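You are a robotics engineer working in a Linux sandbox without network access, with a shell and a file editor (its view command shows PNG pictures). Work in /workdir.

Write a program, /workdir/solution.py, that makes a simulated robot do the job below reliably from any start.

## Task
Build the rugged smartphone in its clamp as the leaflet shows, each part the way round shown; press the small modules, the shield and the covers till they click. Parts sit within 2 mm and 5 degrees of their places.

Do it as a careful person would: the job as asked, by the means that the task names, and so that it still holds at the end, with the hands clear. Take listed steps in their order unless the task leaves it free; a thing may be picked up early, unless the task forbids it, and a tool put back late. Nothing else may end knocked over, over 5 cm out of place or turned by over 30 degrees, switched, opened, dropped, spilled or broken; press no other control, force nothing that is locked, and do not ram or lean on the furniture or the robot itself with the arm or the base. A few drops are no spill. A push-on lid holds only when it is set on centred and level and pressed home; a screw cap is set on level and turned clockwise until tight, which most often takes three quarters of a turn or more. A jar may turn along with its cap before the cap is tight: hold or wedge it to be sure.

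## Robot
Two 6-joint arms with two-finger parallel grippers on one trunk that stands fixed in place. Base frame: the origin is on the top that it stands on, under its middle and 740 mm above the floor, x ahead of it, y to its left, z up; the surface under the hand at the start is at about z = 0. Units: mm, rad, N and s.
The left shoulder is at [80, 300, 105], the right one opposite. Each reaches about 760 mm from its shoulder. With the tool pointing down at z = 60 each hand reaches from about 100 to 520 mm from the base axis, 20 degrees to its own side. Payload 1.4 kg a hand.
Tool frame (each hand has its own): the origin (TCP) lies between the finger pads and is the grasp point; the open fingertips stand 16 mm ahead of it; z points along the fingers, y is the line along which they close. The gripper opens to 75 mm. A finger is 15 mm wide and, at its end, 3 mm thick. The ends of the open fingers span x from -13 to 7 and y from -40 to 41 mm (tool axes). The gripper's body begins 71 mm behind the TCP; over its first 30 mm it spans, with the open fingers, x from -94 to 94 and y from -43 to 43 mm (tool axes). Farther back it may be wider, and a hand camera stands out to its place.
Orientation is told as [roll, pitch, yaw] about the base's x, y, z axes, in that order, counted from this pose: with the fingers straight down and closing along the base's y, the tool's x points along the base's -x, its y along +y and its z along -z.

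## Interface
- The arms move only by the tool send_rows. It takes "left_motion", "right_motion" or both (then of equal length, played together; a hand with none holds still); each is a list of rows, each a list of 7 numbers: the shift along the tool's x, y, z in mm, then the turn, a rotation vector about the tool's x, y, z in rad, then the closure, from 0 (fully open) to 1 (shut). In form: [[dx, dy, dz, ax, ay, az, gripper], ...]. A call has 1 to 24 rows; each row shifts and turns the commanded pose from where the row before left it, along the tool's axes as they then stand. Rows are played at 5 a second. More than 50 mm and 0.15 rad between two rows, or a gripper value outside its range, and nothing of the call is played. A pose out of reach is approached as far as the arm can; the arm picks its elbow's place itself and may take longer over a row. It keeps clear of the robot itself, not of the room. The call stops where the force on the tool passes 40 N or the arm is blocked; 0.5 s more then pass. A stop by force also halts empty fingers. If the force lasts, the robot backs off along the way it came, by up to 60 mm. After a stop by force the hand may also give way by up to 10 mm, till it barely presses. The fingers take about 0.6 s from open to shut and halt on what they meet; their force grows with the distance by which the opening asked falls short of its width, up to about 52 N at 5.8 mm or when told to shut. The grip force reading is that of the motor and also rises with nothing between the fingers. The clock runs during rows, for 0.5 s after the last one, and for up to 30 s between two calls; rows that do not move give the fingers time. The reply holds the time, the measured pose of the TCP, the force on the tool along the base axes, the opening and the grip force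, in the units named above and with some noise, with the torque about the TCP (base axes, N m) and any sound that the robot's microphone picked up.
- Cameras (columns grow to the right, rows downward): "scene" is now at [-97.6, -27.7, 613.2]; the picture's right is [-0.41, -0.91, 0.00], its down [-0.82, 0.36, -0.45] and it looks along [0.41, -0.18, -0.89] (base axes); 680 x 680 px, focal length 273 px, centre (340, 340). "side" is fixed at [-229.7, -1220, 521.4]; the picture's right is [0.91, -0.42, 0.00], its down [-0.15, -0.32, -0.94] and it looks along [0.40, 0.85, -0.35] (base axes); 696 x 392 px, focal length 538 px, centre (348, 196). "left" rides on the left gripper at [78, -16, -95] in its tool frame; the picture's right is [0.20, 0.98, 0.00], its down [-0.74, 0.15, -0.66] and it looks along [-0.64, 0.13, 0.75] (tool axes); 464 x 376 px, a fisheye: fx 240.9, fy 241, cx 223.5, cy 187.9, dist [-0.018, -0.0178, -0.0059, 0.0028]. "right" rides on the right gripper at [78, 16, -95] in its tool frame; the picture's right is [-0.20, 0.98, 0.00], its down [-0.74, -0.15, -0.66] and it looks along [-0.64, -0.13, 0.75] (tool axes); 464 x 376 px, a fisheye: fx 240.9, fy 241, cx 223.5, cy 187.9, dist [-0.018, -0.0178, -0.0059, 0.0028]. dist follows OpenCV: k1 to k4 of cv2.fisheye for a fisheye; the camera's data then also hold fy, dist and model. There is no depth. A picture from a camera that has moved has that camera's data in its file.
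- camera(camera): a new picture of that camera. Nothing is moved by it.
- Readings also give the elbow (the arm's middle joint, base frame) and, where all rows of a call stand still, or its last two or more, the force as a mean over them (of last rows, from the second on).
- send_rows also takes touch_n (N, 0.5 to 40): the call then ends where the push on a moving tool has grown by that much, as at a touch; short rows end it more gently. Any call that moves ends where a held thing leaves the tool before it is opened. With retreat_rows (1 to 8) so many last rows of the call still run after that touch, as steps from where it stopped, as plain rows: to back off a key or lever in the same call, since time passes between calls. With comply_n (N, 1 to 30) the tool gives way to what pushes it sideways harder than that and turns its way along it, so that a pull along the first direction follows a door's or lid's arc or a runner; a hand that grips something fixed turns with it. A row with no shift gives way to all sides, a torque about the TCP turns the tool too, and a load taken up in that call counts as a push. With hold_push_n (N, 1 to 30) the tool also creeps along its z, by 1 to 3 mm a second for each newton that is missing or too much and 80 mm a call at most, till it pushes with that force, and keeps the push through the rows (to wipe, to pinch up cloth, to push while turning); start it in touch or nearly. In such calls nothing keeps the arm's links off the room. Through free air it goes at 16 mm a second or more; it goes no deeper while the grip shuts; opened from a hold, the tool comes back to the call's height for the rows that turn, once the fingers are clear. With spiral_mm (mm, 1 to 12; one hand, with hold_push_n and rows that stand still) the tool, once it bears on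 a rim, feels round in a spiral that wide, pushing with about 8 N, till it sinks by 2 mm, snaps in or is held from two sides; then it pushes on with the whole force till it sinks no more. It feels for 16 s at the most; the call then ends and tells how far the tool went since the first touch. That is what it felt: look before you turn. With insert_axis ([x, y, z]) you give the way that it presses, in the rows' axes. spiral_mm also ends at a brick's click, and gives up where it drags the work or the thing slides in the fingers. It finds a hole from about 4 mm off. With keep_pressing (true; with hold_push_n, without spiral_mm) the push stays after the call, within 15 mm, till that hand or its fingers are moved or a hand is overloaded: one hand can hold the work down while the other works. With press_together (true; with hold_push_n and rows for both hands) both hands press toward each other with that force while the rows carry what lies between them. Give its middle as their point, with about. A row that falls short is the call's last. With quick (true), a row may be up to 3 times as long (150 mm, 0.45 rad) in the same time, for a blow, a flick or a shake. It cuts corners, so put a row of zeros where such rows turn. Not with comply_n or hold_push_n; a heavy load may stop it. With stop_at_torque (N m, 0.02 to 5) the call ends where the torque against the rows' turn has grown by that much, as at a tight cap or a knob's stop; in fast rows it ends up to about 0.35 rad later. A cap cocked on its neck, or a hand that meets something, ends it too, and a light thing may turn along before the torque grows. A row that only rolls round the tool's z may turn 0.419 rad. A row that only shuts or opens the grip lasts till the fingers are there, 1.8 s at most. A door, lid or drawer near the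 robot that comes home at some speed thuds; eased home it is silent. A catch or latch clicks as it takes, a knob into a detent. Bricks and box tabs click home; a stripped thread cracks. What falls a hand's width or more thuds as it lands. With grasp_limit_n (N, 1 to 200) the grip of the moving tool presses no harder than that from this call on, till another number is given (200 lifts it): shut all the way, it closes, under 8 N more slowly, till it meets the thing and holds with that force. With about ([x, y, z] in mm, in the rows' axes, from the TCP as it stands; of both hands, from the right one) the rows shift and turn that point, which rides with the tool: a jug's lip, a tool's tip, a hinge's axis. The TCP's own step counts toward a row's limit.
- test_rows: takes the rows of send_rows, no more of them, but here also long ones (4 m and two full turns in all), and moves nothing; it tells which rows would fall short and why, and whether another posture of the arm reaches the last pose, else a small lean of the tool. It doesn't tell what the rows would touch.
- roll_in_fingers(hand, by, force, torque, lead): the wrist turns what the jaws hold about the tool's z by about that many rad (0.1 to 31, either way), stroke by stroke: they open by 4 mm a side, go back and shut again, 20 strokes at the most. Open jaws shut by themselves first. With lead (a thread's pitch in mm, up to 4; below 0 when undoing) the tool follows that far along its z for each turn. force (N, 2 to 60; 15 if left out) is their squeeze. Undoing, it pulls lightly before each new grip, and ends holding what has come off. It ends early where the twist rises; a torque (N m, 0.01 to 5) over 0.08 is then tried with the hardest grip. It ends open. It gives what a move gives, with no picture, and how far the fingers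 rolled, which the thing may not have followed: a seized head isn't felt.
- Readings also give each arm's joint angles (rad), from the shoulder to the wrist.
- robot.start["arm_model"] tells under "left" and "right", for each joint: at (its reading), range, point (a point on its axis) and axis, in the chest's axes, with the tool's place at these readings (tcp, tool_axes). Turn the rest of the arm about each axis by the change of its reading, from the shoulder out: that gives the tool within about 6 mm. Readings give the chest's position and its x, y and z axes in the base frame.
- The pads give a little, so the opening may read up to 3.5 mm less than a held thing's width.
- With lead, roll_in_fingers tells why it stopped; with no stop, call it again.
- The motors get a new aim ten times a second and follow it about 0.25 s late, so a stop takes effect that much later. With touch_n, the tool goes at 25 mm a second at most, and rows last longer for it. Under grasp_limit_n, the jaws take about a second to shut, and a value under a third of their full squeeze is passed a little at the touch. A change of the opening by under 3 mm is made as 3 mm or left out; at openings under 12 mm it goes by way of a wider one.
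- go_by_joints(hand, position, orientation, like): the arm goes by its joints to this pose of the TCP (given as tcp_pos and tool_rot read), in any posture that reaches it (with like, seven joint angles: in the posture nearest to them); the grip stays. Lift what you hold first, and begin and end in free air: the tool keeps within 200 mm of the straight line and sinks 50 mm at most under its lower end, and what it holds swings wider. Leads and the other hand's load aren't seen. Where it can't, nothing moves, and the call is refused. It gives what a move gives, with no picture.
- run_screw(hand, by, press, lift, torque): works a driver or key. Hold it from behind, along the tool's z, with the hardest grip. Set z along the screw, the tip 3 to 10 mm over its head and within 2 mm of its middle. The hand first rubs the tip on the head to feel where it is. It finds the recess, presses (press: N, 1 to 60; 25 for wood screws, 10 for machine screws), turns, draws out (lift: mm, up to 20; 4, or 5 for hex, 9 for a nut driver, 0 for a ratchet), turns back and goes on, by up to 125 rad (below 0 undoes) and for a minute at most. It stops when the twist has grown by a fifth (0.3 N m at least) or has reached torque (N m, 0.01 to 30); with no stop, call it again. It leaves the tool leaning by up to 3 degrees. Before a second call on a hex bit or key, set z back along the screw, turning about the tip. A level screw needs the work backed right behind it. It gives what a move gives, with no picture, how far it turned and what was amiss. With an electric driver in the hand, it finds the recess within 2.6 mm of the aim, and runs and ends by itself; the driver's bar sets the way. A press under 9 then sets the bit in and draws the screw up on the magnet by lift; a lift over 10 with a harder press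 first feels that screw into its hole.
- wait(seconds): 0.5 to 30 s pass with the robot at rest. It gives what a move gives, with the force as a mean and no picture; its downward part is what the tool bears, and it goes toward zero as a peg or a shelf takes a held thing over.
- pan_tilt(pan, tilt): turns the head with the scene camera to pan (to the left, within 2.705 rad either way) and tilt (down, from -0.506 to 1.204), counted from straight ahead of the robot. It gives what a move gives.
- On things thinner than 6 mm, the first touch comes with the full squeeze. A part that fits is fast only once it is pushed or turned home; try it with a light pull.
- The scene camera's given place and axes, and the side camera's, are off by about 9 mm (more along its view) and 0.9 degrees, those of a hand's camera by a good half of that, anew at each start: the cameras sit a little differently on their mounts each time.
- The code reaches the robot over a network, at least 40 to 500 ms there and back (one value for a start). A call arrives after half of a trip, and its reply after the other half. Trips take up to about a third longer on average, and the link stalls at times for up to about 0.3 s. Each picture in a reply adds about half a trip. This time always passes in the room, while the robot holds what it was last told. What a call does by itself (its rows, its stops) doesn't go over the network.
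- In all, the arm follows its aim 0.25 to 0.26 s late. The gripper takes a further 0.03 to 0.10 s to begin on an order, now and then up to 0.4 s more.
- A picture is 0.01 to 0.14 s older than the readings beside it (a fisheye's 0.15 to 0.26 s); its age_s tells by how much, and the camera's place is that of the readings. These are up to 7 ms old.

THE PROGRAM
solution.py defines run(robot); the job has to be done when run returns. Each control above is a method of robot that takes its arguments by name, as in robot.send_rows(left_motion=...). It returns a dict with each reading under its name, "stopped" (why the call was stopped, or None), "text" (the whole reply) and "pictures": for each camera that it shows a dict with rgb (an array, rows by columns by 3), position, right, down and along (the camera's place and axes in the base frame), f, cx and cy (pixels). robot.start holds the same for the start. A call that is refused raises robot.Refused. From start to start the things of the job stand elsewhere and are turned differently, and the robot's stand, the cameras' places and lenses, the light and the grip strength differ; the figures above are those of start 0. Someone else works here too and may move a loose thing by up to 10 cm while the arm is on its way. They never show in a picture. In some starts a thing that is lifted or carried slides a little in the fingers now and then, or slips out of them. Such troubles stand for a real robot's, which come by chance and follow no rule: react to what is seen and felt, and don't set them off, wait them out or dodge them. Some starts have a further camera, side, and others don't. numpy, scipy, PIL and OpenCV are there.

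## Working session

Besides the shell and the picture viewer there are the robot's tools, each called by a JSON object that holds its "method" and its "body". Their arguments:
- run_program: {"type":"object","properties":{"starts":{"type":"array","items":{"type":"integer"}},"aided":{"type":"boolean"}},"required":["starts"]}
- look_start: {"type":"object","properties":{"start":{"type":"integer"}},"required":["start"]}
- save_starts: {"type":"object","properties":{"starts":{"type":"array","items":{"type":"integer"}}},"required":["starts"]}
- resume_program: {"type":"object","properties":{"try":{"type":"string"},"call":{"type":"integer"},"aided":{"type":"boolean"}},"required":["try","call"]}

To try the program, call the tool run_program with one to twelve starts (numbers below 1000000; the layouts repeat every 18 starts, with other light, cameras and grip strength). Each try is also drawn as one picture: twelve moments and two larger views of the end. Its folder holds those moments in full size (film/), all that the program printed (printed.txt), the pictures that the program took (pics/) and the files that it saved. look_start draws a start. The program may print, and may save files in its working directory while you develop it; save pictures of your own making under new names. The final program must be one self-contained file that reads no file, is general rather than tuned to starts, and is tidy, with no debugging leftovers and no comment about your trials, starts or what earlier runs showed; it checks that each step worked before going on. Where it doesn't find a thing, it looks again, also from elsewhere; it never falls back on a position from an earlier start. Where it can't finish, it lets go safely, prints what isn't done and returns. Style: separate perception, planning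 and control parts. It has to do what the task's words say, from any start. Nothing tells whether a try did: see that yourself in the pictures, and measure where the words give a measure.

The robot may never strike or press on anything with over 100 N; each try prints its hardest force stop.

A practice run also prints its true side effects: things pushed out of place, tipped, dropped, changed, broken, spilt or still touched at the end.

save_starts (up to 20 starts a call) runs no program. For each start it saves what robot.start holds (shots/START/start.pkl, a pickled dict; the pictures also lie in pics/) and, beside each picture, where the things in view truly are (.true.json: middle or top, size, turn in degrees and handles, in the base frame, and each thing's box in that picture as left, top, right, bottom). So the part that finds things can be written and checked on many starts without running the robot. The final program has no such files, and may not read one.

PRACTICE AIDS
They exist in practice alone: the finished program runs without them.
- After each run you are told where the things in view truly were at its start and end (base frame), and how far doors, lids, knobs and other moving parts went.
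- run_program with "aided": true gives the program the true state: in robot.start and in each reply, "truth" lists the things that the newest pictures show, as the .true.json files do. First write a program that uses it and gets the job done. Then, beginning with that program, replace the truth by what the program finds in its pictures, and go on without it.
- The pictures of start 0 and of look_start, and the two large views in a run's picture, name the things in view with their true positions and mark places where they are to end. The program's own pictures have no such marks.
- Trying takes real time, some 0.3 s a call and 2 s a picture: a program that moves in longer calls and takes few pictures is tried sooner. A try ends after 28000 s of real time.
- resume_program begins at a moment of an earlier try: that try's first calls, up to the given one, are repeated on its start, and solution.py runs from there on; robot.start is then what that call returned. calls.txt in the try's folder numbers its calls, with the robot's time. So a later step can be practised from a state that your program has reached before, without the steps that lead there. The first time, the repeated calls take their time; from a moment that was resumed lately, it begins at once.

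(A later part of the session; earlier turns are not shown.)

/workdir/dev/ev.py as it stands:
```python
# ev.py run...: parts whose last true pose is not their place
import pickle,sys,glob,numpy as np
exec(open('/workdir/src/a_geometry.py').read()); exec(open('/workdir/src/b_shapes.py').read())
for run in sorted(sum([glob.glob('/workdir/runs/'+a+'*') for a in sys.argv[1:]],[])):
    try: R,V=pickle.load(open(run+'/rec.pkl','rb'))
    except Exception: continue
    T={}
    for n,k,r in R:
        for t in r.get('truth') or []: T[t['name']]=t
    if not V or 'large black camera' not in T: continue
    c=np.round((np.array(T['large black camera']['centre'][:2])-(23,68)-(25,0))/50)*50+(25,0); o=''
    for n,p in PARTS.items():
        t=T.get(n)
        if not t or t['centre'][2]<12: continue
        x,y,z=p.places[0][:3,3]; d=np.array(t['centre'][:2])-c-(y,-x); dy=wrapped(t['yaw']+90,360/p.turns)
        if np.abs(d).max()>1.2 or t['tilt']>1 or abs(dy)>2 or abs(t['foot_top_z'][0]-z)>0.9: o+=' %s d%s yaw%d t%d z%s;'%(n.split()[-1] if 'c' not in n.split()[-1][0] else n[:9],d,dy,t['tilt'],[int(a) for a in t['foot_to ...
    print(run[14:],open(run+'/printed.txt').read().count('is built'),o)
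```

```bash
cd /workdir && head -c 14000 runs/034_start1017/calls.txt
```

```text
1 1.6 s go_by_joints
2 4.1 s send_rows
3 5.7 s go_by_joints
4 8.2 s send_rows
5 8.4 s camera
6 14.0 s send_rows
7 14.2 s camera
8 17.2 s send_rows
9 17.5 s camera
10 22.6 s send_rows
11 22.9 s camera
12 25.8 s send_rows
13 26.0 s camera
14 30.8 s send_rows
15 34.3 s send_rows
16 34.5 s camera
17 37.3 s send_rows
18 37.5 s camera
19 41.7 s send_rows
20 41.9 s camera
21 44.9 s send_rows
22 45.1 s camera
23 52.4 s send_rows
24 56.5 s send_rows
25 56.8 s camera
26 60.7 s send_rows
27 60.9 s camera
28 68.0 s send_rows
29 73.3 s send_rows
30 73.5 s camera
31 81.0 s send_rows
32 86.3 s send_rows
33 86.5 s camera
34 93.4 s send_rows
35 96.9 s send_rows
36 98.0 s send_rows
37 102.2 s send_rows
38 102.4 s camera
39 104.4 s send_rows
40 104.6 s camera
41 108.0 s send_rows
42 109.0 s send_rows
43 109.2 s camera
44 112.3 s send_rows
45 113.2 s send_rows
46 114.1 s send_rows
47 115.0 s send_rows
48 116.4 s send_rows
49 116.6 s camera
50 119.3 s send_rows
51 119.5 s camera
52 127.2 s send_rows
53 132.8 s send_rows
54 136.1 s send_rows
55 136.3 s camera
56 138.2 s send_rows
57 139.1 s send_rows
58 140.1 s send_rows
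59 141.0 s send_rows
60 141.9 s go_by_joints
61 143.1 s send_rows
62 144.0 s send_rows
63 144.2 s camera
64 150.9 s send_rows
65 154.4 s send_rows
66 155.6 s send_rows
67 155.8 s test_rows
68 161.3 s send_rows
69 164.5 s send_rows
70 164.7 s camera
71 167.2 s send_rows
72 167.4 s camera
73 169.5 s send_rows
74 170.4 s send_rows
75 170.6 s camera
76 173.2 s send_rows
77 174.1 s send_rows
78 174.3 s camera
79 176.5 s send_rows
80 177.4 s send_rows
81 178.3 s send_rows
82 179.3 s send_rows
83 180.3 s send_rows
84 181.2 s send_rows
85 182.1 s send_rows
86 183.1 s send_rows
87 184.0 s send_rows
88 184.9 s send_rows
89 185.8 s send_rows
90 187.3 s send_rows
91 187.5 s camera
92 190.0 s send_rows
93 190.2 s camera
94 196.3 s send_rows
95 196.6 s camera
96 198.2 s send_rows
97 199.1 s send_rows
98 199.3 s camera
99 201.4 s send_rows
100 202.4 s send_rows
101 203.3 s send_rows
102 204.3 s send_rows
103 205.2 s send_rows
104 205.4 s camera
105 207.9 s send_rows
106 208.8 s send_rows
107 209.8 s send_rows
108 210.7 s send_rows
109 211.6 s send_rows
110 229.5 s send_rows
111 230.9 s send_rows
112 231.8 s send_rows
113 232.7 s go_by_joints
114 232.9 s camera
115 236.2 s send_rows
116 237.3 s send_rows
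117 238.4 s send_rows
118 239.6 s send_rows
119 241.3 s send_rows
120 242.4 s send_rows
121 243.3 s send_rows
122 244.2 s send_rows
123 245.2 s go_by_joints
124 246.7 s send_rows
125 247.8 s send_rows
126 248.0 s camera
127 250.1 s send_rows
128 251.6 s send_rows
129 252.5 s send_rows
130 253.5 s send_rows
131 253.7 s camera
132 255.2 s send_rows
133 256.3 s send_rows
134 257.4 s send_rows
135 258.5 s send_rows
136 259.7 s send_rows
137 260.8 s send_rows
138 261.9 s send_rows
139 262.9 s send_rows
140 263.8 s send_rows
141 264.7 s send_rows
142 265.6 s send_rows
143 267.9 s send_rows
144 269.5 s send_rows
145 270.8 s send_rows
146 271.7 s send_rows
147 272.7 s go_by_joints
148 273.6 s send_rows
149 273.8 s camera
150 275.7 s send_rows
151 277.5 s send_rows
152 277.7 s camera
153 279.9 s send_rows
154 280.1 s camera
155 281.6 s send_rows
156 281.8 s camera
157 283.2 s send_rows
158 284.1 s send_rows
159 285.6 s send_rows
160 285.9 s camera
161 287.5 s send_rows
162 287.7 s camera
163 290.0 s send_rows
164 290.2 s camera
165 291.6 s send_rows
166 291.8 s camera
167 293.3 s send_rows
168 293.5 s camera
169 312.6 s send_rows
170 313.8 s send_rows
171 314.7 s send_rows
172 315.6 s go_by_joints
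173 315.8 s camera
174 317.3 s send_rows
175 317.5 s camera
176 319.0 s send_rows
177 319.9 s send_rows
178 320.2 s camera
179 321.8 s send_rows
180 322.7 s send_rows
181 322.9 s camera
182 324.4 s send_rows
183 325.4 s send_rows
184 343.5 s send_rows
185 344.6 s send_rows
186 345.5 s send_rows
187 346.5 s go_by_joints
188 346.7 s camera
189 348.2 s send_rows
190 348.4 s camera
191 349.9 s send_rows
192 350.8 s send_rows
193 351.7 s send_rows
194 352.7 s send_rows
195 353.6 s send_rows
196 353.8 s camera
197 355.3 s send_rows
198 356.2 s send_rows
199 357.1 s send_rows
200 358.0 s send_rows
201 359.0 s send_rows
202 359.9 s send_rows
203 360.8 s send_rows
204 361.0 s camera
205 379.9 s send_rows
206 381.1 s send_rows
207 382.0 s go_by_joints
208 382.2 s camera
209 384.2 s send_rows
210 384.4 s camera
211 388.0 s send_rows
212 388.2 s camera
213 389.9 s send_rows
214 390.8 s send_rows
215 391.8 s send_rows
216 392.7 s send_rows
217 393.6 s go_by_joints
218 394.7 s send_rows
219 395.9 s send_rows
220 396.1 s camera
221 398.3 s send_rows
222 399.3 s send_rows
223 403.2 s send_rows
224 403.4 s camera
225 405.2 s send_rows
226 405.4 s camera
227 406.9 s send_rows
228 407.8 s send_rows
229 408.1 s camera
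230 410.6 s send_rows
231 411.5 s send_rows
232 412.4 s send_rows
233 413.4 s send_rows
234 414.3 s send_rows
235 415.2 s send_rows
236 417.2 s send_rows
237 417.5 s camera
238 419.4 s send_rows
239 419.6 s camera
240 424.6 s send_rows
241 424.8 s camera
242 426.6 s send_rows
243 426.8 s camera
244 428.6 s send_rows
245 429.5 s send_rows
246 429.7 s camera
247 448.6 s send_rows
248 449.9 s send_rows
249 451.1 s send_rows
250 452.0 s go_by_joints
251 452.2 s camera
252 455.0 s send_rows
253 455.2 s camera
254 457.8 s send_rows
255 458.8 s send_rows
256 459.7 s send_rows
257 459.9 s camera
258 462.6 s send_rows
259 463.6 s send_rows
260 464.5 s send_rows
261 464.7 s camera
262 468.4 s send_rows
263 469.4 s send_rows
264 470.3 s send_rows
265 471.2 s send_rows
266 489.6 s send_rows
267 490.7 s send_rows
268 491.6 s go_by_joints
269 491.8 s camera
270 495.1 s send_rows
271 496.2 s send_rows
272 497.4 s send_rows
273 498.6 s send_rows
274 499.7 s send_rows
275 500.8 s send_rows
276 501.8 s send_rows
277 502.7 s send_rows
278 503.6 s send_rows
279 504.6 s send_rows
280 506.9 s send_rows
281 508.5 s send_rows
282 509.8 s send_rows
283 510.8 s go_by_joints
284 511.9 s send_rows
285 513.0 s send_rows
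286 513.2 s camera
287 519.1 s send_rows
288 519.3 s camera
289 521.0 s send_rows
290 522.1 s send_rows
291 522.3 s camera
292 524.0 s send_rows
293 524.9 s send_rows
294 525.8 s send_rows
295 526.0 s camera
296 528.2 s send_rows
297 529.1 s send_rows
298 530.2 s send_rows
299 531.1 s send_rows
300 532.1 s send_rows
301 533.0 s send_rows
302 533.9 s send_rows
303 534.8 s send_rows
304 535.8 s send_rows
305 536.9 s send_rows
306 537.1 s camera
307 539.0 s send_rows
308 539.3 s camera
309 545.2 s send_rows
310 545.4 s camera
311 546.8 s send_rows
312 547.7 s send_rows
313 548.0 s camera
314 550.0 s send_rows
315 550.9 s send_rows
316 551.8 s send_rows
317 552.7 s send_rows
318 553.7 s send_rows
319 554.7 s send_rows
320 555.6 s send_rows
321 555.8 s camera
322 558.0 s send_rows
323 562.4 s send_rows
324 563.3 s go_by_joints
325 564.4 s send_rows
326 565.5 s send_rows
327 565.7 s camera
328 568.2 s send_rows
329 573.0 s send_rows
330 573.2 s camera
331 575.0 s send_rows
332 575.2 s camera
333 577.4 s send_rows
334 578.4 s send_rows
335 578.6 s camera
336 581.3 s send_rows
337 582.2 s send_rows
338 582.4 s camera
339 584.6 s send_rows
340 586.5 s send_rows
341 586.7 s camera
342 588.5 s send_rows
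343 588.7 s camera
344 595.5 s send_rows
345 596.9 s send_rows
346 597.1 s camera
347 599.4 s send_rows
348 600.5 s send_rows
349 601.4 s send_rows
350 601.6 s camera
351 604.2 s send_rows
352 604.4 s camera
353 606.9 s send_rows
354 624.6 s send_rows
355 625.8 s send_rows
356 626.7 s go_by_joints
357 626.9 s camera
358 629.7 s send_rows
359 630.8 s send_rows
360 632.1 s send_rows
361 633.1 s go_by_joints
362 634.5 s send_rows
363 635.6 s send_rows
364 635.8 s camera
365 638.8 s send_rows
366 641.9 s send_rows
367 642.1 s camera
368 643.7 s send_rows
369 643.9 s camera
370 646.1 s send_rows
371 647.0 s send_rows
372 647.9 s send_rows
373 648.9 s send_rows
374 649.1 s camera
375 652.1 s send_rows
376 653.0 s send_rows
377 653.9 s send_rows
378 654.8 s send_rows
379 655.8 s send_rows
380 656.7 s send_rows
381 657.6 s send_rows
382 658.5 s send_rows
383 660.0 s send_rows
384 660.2 s camera
385 662.9 s send_rows
386 663.2 s camera
387 668.0 s send_rows
388 668.2 s camera
389 669.6 s send_rows
390 669.8 s camera
391 671.3 s send_rows
392 671.5 s camera
393 680.0 s send_rows
394 681.0 s go_by_joints
395 682.1 s send_rows
396 683.2 s send_rows
397 683.4 s camera
398 685.4 s send_rows
399 685.7 s test_rows
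400 688.6 s send_rows
401 688.8 s camera
402 691.0 s send_rows
403 691.2 s camera
404 693.2 s send_rows
405 694.2 s send_rows
406 694.4 s camera
407 696.7 s send_rows
408 698.2 s send_rows
409 698.4 s camera
410 701.2 s send_rows
411 701.4 s camera
412 703.1 s send_rows
413 704.1 s send_rows
414 705.4 s send_rows
415 705.6 s camera
416 708.0 s send_rows
417 708.2 s camera
418 713.2 s send_rows
419 713.6 s camera
420 715.4 s send_rows
421 715.6 s camera
422 717.4 s send_rows
423 717.6 s camera
424 719.8 s send_rows
425 720.7 s send_rows
426 721.6 s send_rows
427 722.5 s send_rows
428 723.4 s send_rows
429 724.3 s send_rows
430 725.3 s send_rows
431 726.2 s send_rows
432 744.1 s send_rows
433 745.2 s send_rows
434 746.2 s go_by_joints
435 746.4 s camera
436 749.8 s send_rows
437 750.0 s camera
438 752.9 s send_rows
439 753.1 s camera
440 755.2 s send_rows
441 756.1 s send_rows
442 756.3 s camera
443 776.0 s send_rows
444 777.2 s send_rows
445 778.1 s go_by_joints
446 778.3 s camera
447 785.9 s send_rows
448 787.0 s send_rows
449 787.2 s camera
450 789.8 s send_rows
451 795.2 s send_rows
452 795.4 s camera
453 797.0 s send_rows
454 797.3 s camera
455 799.3 s send_rows
456 799.5 s camera
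457 802.4 s send_rows
458 803.3 s send_rows
459 804.2 s send_rows
460 805.1 s send_rows
461 806.0 s send_rows
462 807.2 s send_rows
463 807.4 s camera
464 809.1 s send_rows
465 809.3 s camera
466 813.2 s send_rows
467 813.4 s camera
468 815.1 s send_rows
469 815.3 s camera
470 817.0 s send_rows
471 817.2 s camera
472 818.8 s send_rows
473 819.7 s send_rows
474 820.6 s go_by_joints
475 820.9 s camera
476 822.7 s send_rows
477 823.8 s send_rows
478 825.1 s send_rows
479 826.1 s go_by_joints
480 827.5 s send_rows
481 828.6 s send_rows
482 828.8 s camera
483 831.1 s send_rows
484 834.2 s send_rows
485 834.5 s camera
486 836.3 s send_rows
487 836.5 s camera
488 839.6 s send_rows
489 839.8 s camera
490 843.0 s send_rows
491 844.0 s send_rows
492 844.9 s send_rows
493 845.8 s send_rows
494 847.3 s send_rows
495 847.6 s camera
496 850.7 s send_rows
497 851.0 s camera
498 855.3 s send_rows
499 855.5 s camera
500 856.9 s send_rows
501 857.9 s send_rows
502 858.8 s send_rows
503 859.7 s send_rows
504 859.9 s camera
505 861.3 s send_rows
506 861.5 s camera
507 863.2 s send_rows
508 864.1 s send_rows
509 865.1 s send_rows
510 866.0 s send_rows
511 866.9 s send_rows
512 867.9 s send_rows
513 885.6 s send_rows
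514 886.8 s send_rows
515 887.7 s go_by_joints
516 887.9 s camera
517 890.8 s send_rows
518 891.9 s send_rows
519 893.4 s send_rows
520 894.3 s go_by_joints
521 895.5 s send_rows
522 896.6 s send_rows
523 896.8 s camera
524 898.6 s send_rows
525 904.2 s send_rows
526 905.1 s send_rows
527 905.3 s camera
528 907.0 s send_rows
529 907.2 s camera
530 909.2 s send_rows
531 910.2 s send_rows
532 910.4 s camera
533 912.6 s send_rows
534 913.5 s send_rows
535 914.5 s send_rows
536 915.4 s send_rows
537 916.3 s send_rows
538 917.8 s send_rows
539 918.1 s camera
540 919.7 s send_rows
541 919.9 s camera
542 921.6 s send_rows
543 922.5 s send_rows
544 923.4 s send_rows
545 925.0 s send_rows
546 925.2 s camera
547 927.0 s send_rows
548 927.2 s camera
549 933.2 s send_rows
550 934.4 s send_rows
551 934.6 s camera
552 936.1 s send_rows
553 937.0 s send_rows
554 938.1 s send_rows
555 938.4 s camera
556 940.1 s send_rows
557 941.0 s send_rows
558 941.3 s camera
559 946.8 s send_rows
560 947.8 s go_by_joints
561 948.9 s send_rows
562 950.0 s send_rows
563 950.2 s camera
564 952.2 s send_rows
565 957.8 s send_rows
566 959.7 s send_rows
567 959.9 s camera
568 961.7 s send_rows
569 961.9 s camera
570 963.5 s send_rows
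571 964.4 s send_rows
572 965.3 s send_rows
573 966.2 s send_rows
574 967.1 s send_rows
575 967.4 s camera
576 969.6 s send_rows
577 970.5 s send_rows
578 970.8 s camera
579 972.6 s send_rows
580 973.5 s send_rows
581 974.4 s send_rows
582 975.4 s send_rows
583 976.3 s send_rows
584 977.2 s send_rows
585 978.1 s send_rows
586 979.0 s send_rows
587 979.9 s send_rows
588 981.5 s send_rows
589 981.7 s camera
590 983.7 s send_rows
591 983.9 s camera
592 988.2 s send_rows
593 988.4 s camera
594 989.8 s send_rows
595 990.0 s camera
596 991.6 s send_rows
597 991.9 s camera
598 1010.8 s send_rows
599 1011.9 s send_rows
600 1012.8 s go_by_joints
601 1013.2 s camera
602 1016.4 s send_rows
603 1017.5 s send_rows
604 1018.8 s send_rows
605 1019.8 s go_by_joints
606 1021.2 s send_rows
607 1022.3 s send_rows
608 1022.5 s camera
609 1024.4 s send_rows
610 1025.5 s send_rows
611 1025.8 s test_rows
612 1030.3 s send_rows
613 1030.5 s camera
614 1032.0 s send_rows
615 1032.2 s camera
616 1035.3 s send_rows
617 1036.2 s send_rows
618 1036.5 s camera
619 1040.1 s send_rows
620 1041.0 s send_rows
621 1041.2 s camera
622 1044.9 s send_rows
623 1046.4 s send_rows
624 1046.6 s camera
625 1049.6 s send_rows
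626 1049.8 s camera
627 1057.4 s send_rows
628 1057.6 s camera
629 1059.1 s send_rows
630 1059.3 s camera
631 1060.9 s send_rows
632 1061.8 s send_rows
633 1062.8 s send_rows
634 1063.7 s send_rows
635 1063.9 s camera
636 1084.1 s send_rows
637 1085.5 s send_rows
638 1086.4 s go_by_joints
639 1086.7 s camera
640 1089.8 s send_rows
641 1091.0 s send_rows
642 1092.1 s send_rows
643 1094.0 s send_rows
644 1095.2 s send_rows
645 1096.1 s go_by_joints
646 1097.0 s send_rows
647 1098.1 s send_rows
648 1098.3 s camera
649 1100.2 s send_rows
650 1100.4 s test_rows
651 1103.6 s send_rows
652 1103.8 s camera
653 1105.5 s send_rows
654 1105.7 s camera
655 1107.9 s send_rows
656 1108.1 s camera
657 1110.6 s send_rows
658 1111.6 s send_rows
659 1111.8 s camera
660 1113.9 s
```

```bash
cd /workdir && cat src/h_hand.py && ls runs/034_start1017/pics | head -80 | tr '\n' ' '
```

```text
# ======================================================================================
# Control: one hand
# ======================================================================================

FULL_GAP = 75.0
PAD_GIVE = 1.1
STIFFNESS = 0.8
STILL = np.zeros(6)


class Hand:
    """Moves a hand to true poses. command is the pose that the motors were last told."""

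    def __init__(self, robot, world, name):
        self.robot, self.world, self.name = robot, world, name
        self.command, self.closure, self.reply = world.postures[name].tool, 0.0, robot.start

    def tool(self):
        return self.world.where(self.name)

    def gap(self):
        return self.world.gaps[self.name]

    def push(self):
        """The force with which the tool bears down."""
        return self.reply[self.name + "_contact_force"][2]

    def touches(self):
        return self.push() > 6

    def _take(self, reply):
        self.reply = reply
        self.world.read(self.name, reply)
        self.world.heard.update(re.findall("snap|pop", str(reply.get("heard"))))

    def _motion(self, rows):
        return {self.name + "_motion": [[*map(float, row), self.closure] for row in rows]}

    def _commands(self, poses):
        """The commands that bring the tool to true poses, as far as the model of the arm's errors tells."""
        angles = [self.world.angles_for(self.name, tool) for tool in poses]
        return [self.world.chains[self.name].forward(each)[0] for each in angles if each is not None]

    def send(self, rows, **options):
        """Play twists from the commanded pose on; tells whether all of them were played."""
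        for first in range(0, len(rows), 24):
            batch = rows[first:first + 24]
            self._take(self.robot.send_rows(**self._motion(batch), **options))
            CALL(self, batch, options)
            if self.reply["stopped"] or "out of reach" in self.reply["text"]:
                self.relax()
                return False
            for row in batch:
                self.command = self.command @ from_twist(row)
        return True

    def relax(self):
        """Command the pose that the tool has, so that it pushes on nothing."""
        position, orientation, angles = (self.reply[f"{self.name}_{key}"] for key in ("tcp_pos", "tool_rot", "joint angles"))
        self.command = read_pose(self.reply, self.name)
        with contextlib.suppress(self.robot.Refused):
            self._take(self.robot.go_by_joints(hand=self.name, position=position, orientation=orientation, like=angles))

    def meets_robot(self, poses):
        """Whether the arm would meet the robot's own body on a way through true poses."""
        commands = [self.command] + self._commands(poses)
        rows = [to_twist(inverse(a) @ b) for a, b in zip(commands, commands[1:])]
        return "meet the robot" in self.robot.test_rows(**self._motion(rows))["text"]

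    def play(self, commands, step=45.0, **options):
        rows, before = [], self.command
        for command in commands:
            twist = to_twist(inverse(before) @ command)
            count = int(max(np.linalg.norm(twist[:3]) / step, np.linalg.norm(twist[3:]) / 0.145)) + 1
            between = [before @ from_twist(twist * i / count) for i in range(count + 1)]
            rows += [to_twist(inverse(a) @ b) for a, b in zip(between, between[1:])]
            before = command
        return self.send(rows, **options)

    def shift(self, vector, **options):
        return self.play([shifted(self.command, vector)], **options)

    def follow(self, poses, **options):
        return self.play(self._commands(poses), **options)

    def nudge(self, target, gain=1.0):
        """Move the command by what the tool lacks of a true pose."""
        return self.play([self.command @ from_twist(gain * to_twist(inverse(self.tool()) @ target))], 20.0)

    def settle(self, target, sideways, upward, radius=25.0, tries=12):
        """Nudge the hand, whose joints stick and jump, till what lies within a radius of its tips is near enough."""
        for attempt in range(tries):
            tool = self.tool()
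            shift, turn = tip_of(tool) - tip_of(target), radius * rotation_vector(tool[:3, :3] @ target[:3, :3].T)
            if max(np.hypot(*shift[:2]), 1.6 * abs(turn[2])) <= sideways and max(abs(shift[2]), np.hypot(*turn[:2])) <= upward:
                return True
            if self.touches() or not self.nudge(target, max(0.8 ** attempt, 0.6)):
                break
        return False

    def touch_down(self):
        """Go down till the tool doesn't follow any more."""
        self.shift(-4 * UP)
        for _ in range(4):
            height = tip_of(self.tool())[2]
            if self.touches() or not self.shift(-6 * UP) or height - tip_of(self.tool())[2] < 3:
                break

    def ease_off(self):
        """Take a push off, and slowly: a hand that springs back pulls out what it holds."""
        for _ in range(4):
            if self.touches():
                self.shift(UP * (self.push() - 3) / STIFFNESS, step=5.0)
        self.relax()

    def feel_in(self):
        """Let the robot feel a part into its place."""
        if self.send([STILL] * 2, hold_push_n=12, spiral_mm=2.5, insert_axis=list(map(float, self.command[:3, :3].T @ -UP))):
            self.ease_off()
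        self.world.doubt(self.name)

    def bear_down(self, force):
        """Push harder and harder, till something snaps, the force is reached or the fingertips skid."""
        snaps, start = self.world.heard["snap"], tip_of(self.tool())
        NOTE("bear")
        for _ in range(10):
            lack, skid = force - self.push(), np.hypot(*(tip_of(self.tool()) - start)[:2])
            if lack <= 0 or skid > 5 or self.world.heard["snap"] > snaps:
                break
            if not self.shift(-UP * np.clip(lack / STIFFNESS, 4, 14), step=8.0):
                break
        self.ease_off()
        self.world.doubt(self.name)

    def set_gap(self, gap, **options):
        self.closure = float(np.clip(1 - gap / FULL_GAP, 0, 1))
        return self.send([STILL], **options)
000_left.json 000_left.png 000_right.json 000_right.png 000_scene.json 000_scene.png 000_side.json 000_side.png 006_scene.json 006_scene.png 009_left.json 009_left.png 011_left.json 011_left.png 014_left.json 014_left.png 016_left.json 016_left.png 020_right.json 020_right.png 023_right.json 023_right.png 025_right.json 025_right.png 028_right.json 028_right.png 032_right.json 032_right.png 035_right.json 035_right.png 040_right.json 040_right.png 045_right.json 045_right.png 052_left.json 052_left.png 054_left.json 054_left.png 058_left.json 058_left.png 065_left.json 065_left.png 067_left.json 067_left.png 073_left.json 073_left.png 082_left.json 082_left.png 091_right.json 091_right.png 093_right.json 093_right.png 096_right.json 096_right.png 100_right.json 100_right.png 114_right.json 114_right.png 116_right.json 116_right.png 119_right.json 119_right.png 122_right.json 122_right.png 128_right.json 128_right.png 140_right.json 140_right.png 153_right.json 153_right.png 158_right.json 158_right.png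 178_right.json 178_right.png 181_right.json 181_right.png 183_right.json 183_right.png 185_right.json 185_right.png 
```

```bash
cd /workdir && cat src/b_shapes.py && cat dev/mk.sh dev/lg.sh dev/inside.py && ls dev
```

```text
# ======================================================================================
# What the things look like. Each thing's frame has its origin in the middle of its foot;
# x runs along the phone toward its speaker end and y away from the robot, as in the leaflet.
# ======================================================================================

TABLE = np.array([112.0, 148.0, 178.0])
FLOOR = 18.0
LEAFLET_WIDTH, LEAFLET_HEIGHT, LEAFLET_LEAN = 420.0, 297.0, 26.8 * DEG


def solid(outline, top, colour, bottom=0.0, trust=1.0):
    return prism(outline, bottom, top), colour, trust


def label(outline, height, colour, trust=1.0):
    return solid(outline, height, colour, height - 0.1, trust)


def marked(outline, top, colour, *marks, bottom=0.0):
    """A solid with marks, each an outline and a colour, printed one over the other on its top."""
    return [solid(outline, top, colour, bottom)] + [
        label(mark, top + 0.01 * (layer + 1), paint) for layer, (mark, paint) in enumerate(marks)]


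def lens(diameter, x, y):
    return (circle(diameter, x, y), (170, 170, 172)), (circle(diameter - 3.0, x, y), (42, 45, 62))


def stripes(count, pitch, outline, colour):
    return [(outline + np.multiply(pitch, index - (count - 1) / 2), colour) for index in range(count)]


def ring(outer, inner, top, colour, bottom=0.0, trust=1.0):
    return [solid([outer[i - 1], outer[i], inner[i], inner[i - 1]], top, colour, bottom, trust) for i in range(len(outer))]


def cover_outline(width, depth, radius, side):
    """A cover for one end of the phone: the two corners on that side are round."""
    rounded, sharp = rectangle(width, depth, radius=radius), rectangle(width, depth)
    return np.vstack([rounded[rounded[:, 0] * side > 0], sharp[sharp[:, 0] * side < 0]])


SOLIDS = {
    "large black camera": [
        solid(square(15.8), 7.5, (52, 52, 52), 1.1),
        *marked(circle(13.8), 9.1, (50, 50, 50), (circle(7.8), (52, 54, 72)), bottom=5)],
    "small teal camera": [
        solid(square(9.9), 7.6, (30, 125, 120), 1.0),
        *marked(circle(7.8), 8.9, (45, 45, 48), (circle(6.0), (52, 54, 72)), bottom=5)],
    "white earpiece": marked(rectangle(12.0, 9.0), 7.2, (205, 205, 200), (rectangle(7.8, 3.8), (45, 45, 45)), bottom=0.7),
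    "gold camera": [
        solid(square(13.0), 7.6, (180, 145, 70), 1.4),
        *marked(circle(10.8), 9.0, (45, 45, 48), (circle(8.1), (52, 54, 72)), bottom=5)],
    "green main board": [
        solid([(12.0, 22.1), (3.0, 31.2), (-12.1, 31.1), (-12.1, -31.5), (12.0, -31.4)], 1.5, (45, 105, 65), 0.1),
        *marked(rectangle(16.7, 30.9, 0, -7.3), 7.1, (170, 172, 175), (rectangle(13.7, 27.7, 0, -7.0), (45, 105, 65)),
                (rectangle(12.3, 13.3, 0, -1.2), (52, 52, 52)), (rectangle(10.6, 8.2, 0, -15.0), (52, 52, 52)), bottom=1.3),
        solid(rectangle(10.1, 12.3, -4.0, 20.0), 2.8, (52, 52, 52), 2),
        solid(rectangle(16.0, 2.9, 0, -27.5), 3.2, (205, 205, 200), 2)],
    "copper shield": [solid(rectangle(20.2, 34.5), 5.8, (160, 95, 55), -0.3)],
    "red headphone jack": marked(rectangle(14.9, 7.9), 7.1, (185, 55, 42), *stripes(3, (4.0, 0), rectangle(1.8, 6.0), (175, 130, 60)), bottom=0.8),
    "blue charging module": [
        solid(rectangle(13.1, 22.3), 1.3, (35, 52, 105)),
        solid(rectangle(12.5, 14.6), 6.5, (45, 95, 185))],
    "loudspeaker": marked(rectangle(35.7, 23.7), 8.3, (72, 72, 74), (rectangle(20.4, 15.5), (185, 185, 188)),
                          (rectangle(16.0, 11.0), (48, 48, 48)), bottom=0.9),
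    "silver buzzer": marked(rectangle(19.4, 9.5), 6.6, (170, 172, 178), (rectangle(10.0, 7.1), (135, 75, 165)), bottom=0.6),
    "yellow card reader": marked(square(16.0), 6.9, (205, 178, 55), (square(12.1), (165, 168, 175)), bottom=1.0),
    "silver battery": marked(rectangle(54.2, 64.7), 8.8, (185, 185, 187), (rectangle(54.4, 7.4, 0, 28.3), (45, 95, 185)), bottom=0.0),
    "black camera cover": [
        solid(cover_outline(56.1, 78.5, 7.4, -1), 8.2, (48, 48, 50), 1.4),
        *marked(rectangle(21.8, 55.7, -14.2, 6.5, 5.1), 14.2, (72, 73, 78),
                *lens(15.5, -14.1, 23.2), *lens(12.5, -14.1, 3.6), *lens(9.4, -14.1, -12.5))],
    "grey speaker cover": [
        solid(cover_outline(49.6, 78.3, 7.6, 1), 8.2, (92, 95, 103), 0.9),
        *marked(rectangle(24.2, 54.7, -1.0, 3.1, 4.3), 13.6, (80, 83, 90),
                *stripes(5, (0, 3.4), rectangle(15.9, 1.4, -1.0, 17.7), (45, 46, 48)))],
    "orange battery door": [
        solid(rectangle(58.0, 78.3), 8.3, (205, 100, 42), 0.9),
        solid(rectangle(17.8, 44.2, 0, 0, 4.0), 13.1, (58, 58, 58))],
}


class Part:
    """place is the middle of its foot in the phone's frame. turns counts the ways round that look the same.

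    Each grip is (axis that the fingers close along, x, y, width, height of the fingertips over the foot).
    depth is how far the part sinks between what surrounds its place; squeeze is the grip's force.
    base is the part that it sits on, and between are the parts that it goes between.
    leeway is how far aside and how far too high it may look while it lies in its place, before it has clicked.
    tries is how often it is offered to its place with one grip: long parts swing in the fingers when they miss."""

    def __init__(self, name, place, turns, grips, kind="module", depth=2.0, squeeze=35, base=None, between=()):
        self.name, self.turns, self.grips, self.depth, self.squeeze = name, turns, grips, depth, squeeze
        self.clicks, self.module, self.cover, self.lid = kind != "loose", kind == "module", kind == "cover", kind in ("cover", "door")
        self.hollow, self.base, self.between = self.lid or kind == "shield", base, between
        self.leeway = {"module": (1.5, 2.2), "shield": (2.7, 2.6), "loose": (1.4, 1.3)}.get(kind, (2.2, 4.0))
        self.tries = {"cover": 6, "door": 2}.get(kind, 3)
        self.places = [pose(place) @ flat_pose(0, 0, turn * 2 * np.pi / turns) for turn in range(turns)]
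        self.corners = np.concatenate([points for points, _, _ in SOLIDS[name]])
        self.size = np.r_[np.ptp(self.corners[:, :2], axis=0), self.corners[:, 2].max()]
        self.radius = np.hypot(*self.size[:2]) / 2

    def span(self, hold):
        """The part's whole width between the fingers."""
        return self.size["xy".index(hold.side[1])]

    def error(self, in_phone):
        """A pose in the phone's frame, as seen from the part's place."""
        return min((inverse(place) @ in_phone for place in self.places), key=lambda each: abs(yaw_of(each)))

    def misfit(self, in_phone):
        """How far the part is from its place: its corners sideways, its middle upward, and its lean."""
        error, foot = self.error(in_phone), prism(rectangle(*self.size[:2]), 0, 0)
        return np.abs(moved(error, foot) - foot)[:, :2].max(), error[2, 3], np.arccos(min(error[2, 2], 1.0))

    def jut(self, in_phone):
        """How far a corner of a cover juts out into the room that the door needs."""
        error = self.error(in_phone)
        return self.size[1] / 2 * abs(yaw_of(error)) - np.sign(in_phone[0, 3]) * error[0, 3]


def across(width, depth, height=3.2):
    return [("x", 0, 0, width, height), ("y", 0, 0, depth, height)]


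# In the order of the leaflet's steps.
PARTS = {part.name: part for part in (
    Part("large black camera", (-68, 23, FLOOR), 4, across(16, 16)),
    Part("small teal camera", (-68, -12.5, FLOOR), 4, across(10, 10)),
    Part("white earpiece", (-68, -27.5, FLOOR), 2, across(12, 9)),
    Part("gold camera", (-68, 3.5, FLOOR), 4, across(13, 13)),
    Part("green main board", (-43, 0, FLOOR), 1, [("x", 0, -4, 17, 3.8), ("y", 0, -7, 31, 4.2)], "loose"),
    Part("copper shield", (-43, -7, FLOOR + 3), 2, across(21, 35, 2.2), "shield", depth=4.2, squeeze=50, base="green main board"),
    Part("red headphone jack", (69, -27, FLOOR), 2, across(15, 8)),
    Part("blue charging module", (70, -7, FLOOR), 2, across(12, 15)),
    Part("loudspeaker", (56, 20, FLOOR), 2, across(36, 24, 3.7)),
    Part("silver buzzer", (47, -26, FLOOR), 2, across(20, 10)),
    Part("yellow card reader", (46, -5, FLOOR), 4, across(16, 16)),
    Part("silver battery", (3, 0, FLOOR), 1, across(54, 64, 4.5), "loose", squeeze=22),
    Part("black camera cover", (-54.15, 0, 21), 1, [("x", -14, 0, 22, 9.8), ("y", -14, 6.5, 56, 9.8)], "cover", squeeze=50),
    Part("grey speaker cover", (57.25, 0, 21), 1, [("x", -1, 0, 24, 9.8), ("y", 0, 3, 55, 9.8)], "cover", squeeze=50),
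    Part("orange battery door", (3, 0, 21), 2, [("x", 0, 0, 18, 9.6), ("y", 0, 0, 44, 9.6)], "door", depth=7.5, squeeze=50,
         between=("black camera cover", "grey speaker cover")))}


def phone_solids():
    """The empty phone in its clamp; the frame's origin is on the table under the phone's middle."""
    inner = rectangle(158.5, 72.1, radius=5)
    solids = [solid(rectangle(245.4, 86.9), 6.7, (150, 150, 152), trust=0.15),
              *[solid(rectangle(14, 53.8, side * 89.2), 17.9, (42, 88, 158), 6.7) for side in (1, -1)],
              solid(rectangle(5, 16, 107), 22, (150, 150, 152), 6.7, trust=0),
              solid(rectangle(8, 12, 118), 23, (40, 40, 40), 11, trust=0),
              solid(inner, FLOOR, (100, 102, 107), 14, trust=0),
              *ring(rectangle(164.5, 78.1, radius=8), inner, 22, (45, 46, 48), 14, trust=0.4),
              label(rectangle(17.8, 41.9, -43, -3, 1.5), FLOOR + 0.1, (152, 92, 50)),
              label(rectangle(49.7, 59.9, 3.05, 0, 1.5), FLOOR + 0.1, (57, 59, 65))]
    for part in PARTS.values():
        x, y, _ = part.places[0][:3, 3]
        if part.module:
            solids += [label(rectangle(6.6, 3.8, x, y), FLOOR + 0.14, (45, 45, 45)),
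                       label(rectangle(3.8, 1.7, x, y), FLOOR + 0.24, (190, 165, 90))]
    return solids


# Three cross sections of a finger in the tool's frame, from its tip back; y counts from the pad outward.
FINGER = np.array([[(6.5, -0.1, 13.5), (-3.5, -0.3, 12.7), (6.7, 2.6, 13.8), (-3.5, 2.4, 12.7)],
                   [(9.9, 0.3, -2.2), (-14.5, -0.1, 2.1), (7.5, 6.3, -9.8), (-9.8, 5.9, 2.0)],
                   [(18.8, 3.3, -61.3), (-52.7, 2.4, -41.5), (6.4, 25.9, -57.3), (-41.7, 27.0, -45.5)]])


def finger_solids(gap):
    return [((FINGER[i:i + 2].reshape(-1, 3) + (0, gap / 2, 0)) * (1, side, 1), (52, 54, 56), 1.0)
            for side in (1, -1) for i in (0, 1)]
#!/bin/bash
cd /workdir; for f in src/[a-y]_*.py; do cat $f; echo; echo; done | cat - dev/hooks.py "$@" > solution.py; python -m py_compile solution.py
#!/bin/bash
# lg.sh run partname-prefix [from-pattern]
awk -v p="PART $2" 'index($0,p)==1{f=1;print;next} /^PART /{f=0} f' runs/$1/log.txt | awk -v q="${3:-PART}" '$0~q{g=1} g' | sed -E "s/\[?'stops so far[^']*'\]?//; s/ +/ /g; s/\[ /[/g; s/ \]/]/g" | cut -c1-${W:-170}
# for each try: the picture in which most of the inner parts show together, rectified to a top view
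import glob,json,sys,re,numpy as np,cv2
from PIL import Image,ImageDraw
exec(open('/workdir/solution.py').read())
PH={1000:(375,150),1001:(375,50),1002:(375,-50),1003:(325,0),1004:(325,50),1005:(375,50),1006:(375,-50),1007:(375,50),1008:(275,-100),1009:(275,0),1010:(375,50),1011:(375,50)}
W=Image.new('RGB',(3*520,4*280))
for i,(s,c) in enumerate(PH.items()):
    ph=flat_pose(*c,-np.pi/2); pts=moved(ph,grid(103.8,55.8,0.4,25)[::-1]); best=None
    fs=sorted(glob.glob(f'/workdir/runs/033_start{s}/pics/*_[lr]*.png'),key=lambda f:int(re.findall(r'(\d+)_',f.split('/')[-1])[0]))
    for f in fs[len(fs)//2:]:
        d=json.load(open(f[:-4]+'.json')); d['rgb']=np.array(Image.open(f).convert('RGB')); p=Picture(d)
        if np.linalg.norm(p.pose[:2,3]-c)>150: continue
        px=p.project(moved(inverse(p.pose),pts)); im=np.uint8(np.clip(p.sample(px),0,255)*p.inside(px)[...,None]); h=cv2.cvtColor(im,cv2.COLOR_RGB2HSV).astype(int)
        n=lambda a,b,x0,x1:((h[...,0]>=a)&(h[...,0]<=b)&(h[...,1]>110)&(h[...,2]>50))[:,x0:x1].sum()
        sc=np.prod(np.minimum([n(0,5,380,520),n(20,32,320,460),n(128,150,320,460),n(80,95,30,160),n(105,118,200,340)],[150,150,80,60,400])+1.0)*(1+p.inside(px).mean())*(1+(h[...,2]>75).mean())**3
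        if best is None or sc>best[0]: best=sc,im,f
    im=Image.fromarray(best[1]); ImageDraw.Draw(im).text((4,4),f'{s} '+best[2].split('/')[-1],fill='red'); W.paste(im,((i%3)*520,(i//3)*280))
W.save('/workdir/pics/inside_033.png')
G.pkl
all.sh
b_shapes_v2.py
b_shapes_v3.py
ba.py
bias.py
cam0.py
cand.pkl
clean_v1.py
clean_v2.py
creep.py
e1.py
e10.py
e2.py
e3.py
e4.py
e5.py
e6.py
e7.py
e8.py
e9.py
ed.py
ev.py
exp_cover.py
exp_door.py
exp_last.py
exp_shield.py
fake.py
fe.py
final.py
fing2.pkl
fing3.pkl
gather.py
hooks.py
inject.py
inside.py
jx.pkl
jx.py
jx2.py
jx3.py
kin.py
lg.sh
lib.py
mk.sh
mounts.pkl
pat.pkl
ph2.pkl
ph3.pkl
pops.py
rb.py
refine.py
rf.py
rp.py
sfit.py
shapes.py
sheet.py
shl.py
sm.sh
sn.py
snap.py
snapf.py
sol_020.py
src_cat.py
src_v1
src_v2
src_v3
src_v4
src_v5
src_v6
src_v7
src_v8
src_v9
st.py
t.py
t10.py
t11.py
t12.py
t13.py
t14.py
t15.py
t16.py
t17.py
t18.py
t19.py
t2.py
t20.py
t21.py
t22.py
t23.py
t24.py
t25.py
t26.py
t27.py
t28.py
t29.py
t3.py
t4.py
t5.py
t6.py
t7.py
t8.py
t9.py
th.py
truth0.py
txt.py
v
vb.py
views
vw.py
wedge_test.py
wo.py
x1.py
xlib.py
```

```bash
cd /workdir && cat dev/hooks.py && cat dev/pops.py && cat dev/final.py && cat dev/all.sh
```

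```text
import pickle, time, traceback
np.set_printoptions(precision=2,suppress=True,linewidth=200)
CAP=1800; LOGF=open('log.txt','w'); REC=[]; VIEWS=[]; JOB=[]
def _f(a):
    if isinstance(a,(float,np.floating)): return '%.2f'%a
    if isinstance(a,(list,tuple)): return '('+' '.join(_f(x) for x in a)+')'
    return re.sub(r'\s+',' ',str(a)).replace('[ ','[').replace(' ]',']')
def LOG(*a): print(*[x if isinstance(x,str) else _f(x) for x in a],file=LOGF,flush=True)
def TRUE(name):
    t=JOB[0].robot.truth.get(name) if JOB else None
    return '' if not t else 'TRUE %s yaw %s tilt %s z %s'%(t['centre'][:2],t['yaw'],t['tilt'],t.get('foot_top_z'))
def NOTE(*a):
    if a[0]=='look': a=a+('#%d'%(len(REC)-1),)
    if a[0] in('misfit','found','lost'): a=a+(TRUE(a[1]),)
    LOG(*a)
def TRACE(name,fit,good): LOG('    fit %-20s sup %.2f n %d sur %.1f %s'%(name,fit.support,fit.count,fit.surprise,'' if good else 'REJECTED'))
def CALL(hand,rows,options):
    r=hand.reply; h=hand.name
    LOG('  %s t%.1f n%d'%(h[0],r['t'],len(rows)),np.sum(rows,0)[:3],*[k for k in options if k in('spiral_mm','touch_n')],'tip',tip_of(hand.tool()),'F',r[h+'_contact_force'],'gap',r[h+'_finger_gap'],'STOP '+r['stopped'].split('): ')[-1][:60] if r['stopped'] else '','HEARD %s'%r['heard'] if r.get('heard') else '','REACH' if 'out of reach' in r['text'] else '')
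class Rec:
    Refused=None
    def __init__(s,robot): s.r=robot; s.start=robot.start; s.Refused=robot.Refused; s.truth={}; s.note(robot.start); REC.append(('start',{},robot.start))
    def note(s,r):
        for t in r.get('truth') or []: s.truth[t['name']]=t
    def __getattr__(s,n):
        def f(**k):
            if len(REC)>CAP: raise RuntimeError('call cap')
            r=getattr(s.r,n)(**k); s.note(r); REC.append((n,k,r))
            if n!='send_rows' and r.get('heard'): LOG('HEARD',n,r['heard'])
            return r
        return f
_init,_look,_run=Job.__init__,Sight.look,run
def init(s,r): JOB.append(s); _init(s,r)
def look(s,h,focus=None,anew=False):
    i=len(REC); r=_look(s,h,focus,anew); w=s.world
    VIEWS.append((i,h,str(focus),dict(w.gaps),{n:w.expect(s.picture,n) for n in w.things()+[h]},{n:w.where(n) for n in w.things()+[h]})); return r
Job.__init__,Sight.look=init,look
def run(robot):
    t=time.process_time()
    try: _run(Rec(robot))
    except Exception: LOG(traceback.format_exc()); print(traceback.format_exc()[-700:])
    finally:
        pickle.dump((REC,VIEWS),open('rec.pkl','wb')); print('calls',len(REC),'pics',len(VIEWS),'cpu %.0f'%(time.process_time()-t))
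import pickle,glob,sys,numpy as np
for run in sorted(glob.glob('/workdir/runs/02[0-9]*')):
    try: L=open(run+'/log.txt').read()
    except Exception: continue
    if not any('HEARD' in l and 'pop' in l for l in L.split('\n')): continue
    R,V=pickle.load(open(run+'/rec.pkl','rb'))
    part=None; ps=[]
    for l in L.split('\n'):
        if l.startswith('PART'): part=l[5:]
        if 'HEARD' in l and 'pop' in l: ps.append(part)
    i=0
    for j,(n,k,r) in enumerate(R):
        if 'pop' in str(r.get('heard')):
            h='left' if 'left_motion' in k or k.get('hand')=='left' else 'right'
            print(run[14:],ps[i] if i<len(ps) else '',j,n,r['heard'],'rot',r[h+'_tool_rot'],'gap',R[j-1][2].get(h+'_finger_gap'),r[h+'_finger_gap'],len(k.get(h+'_motion',[]))); i+=1
# builds the clean solution.py from src/
import glob,re,py_compile
parts=[]
for f in sorted(glob.glob('/workdir/src/[a-y]_*.py')):
    out=[]
    for l in open(f).read().split('\n'):
        s=l.strip()
        if s.startswith('NOTE("REFUSED"'):
            out[-1]=out[-1].replace(' as refusal',''); out.append(l[:len(l)-len(l.lstrip())]+'pass'); continue
        if re.match(r'(NOTE|TRACE|CALL)\(',s): continue
        out.append(l)
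    parts.append('\n'.join(out).strip('\n'))
open('/workdir/solution.py','w').write('\n\n\n'.join(parts)+'\n')
py_compile.compile('/workdir/solution.py')
#!/bin/bash
python /workdir/dev/st.py $1; python /workdir/dev/ev.py $1 | grep -v " 1 $"; for r in /workdir/runs/$1*; do echo -n "${r##*start} $(grep HEARD $r/log.txt | grep -o 'snap' | wc -l)-$(grep HEARD $r/log.txt | grep -o 'pop' | wc -l) | "; done; echo
```

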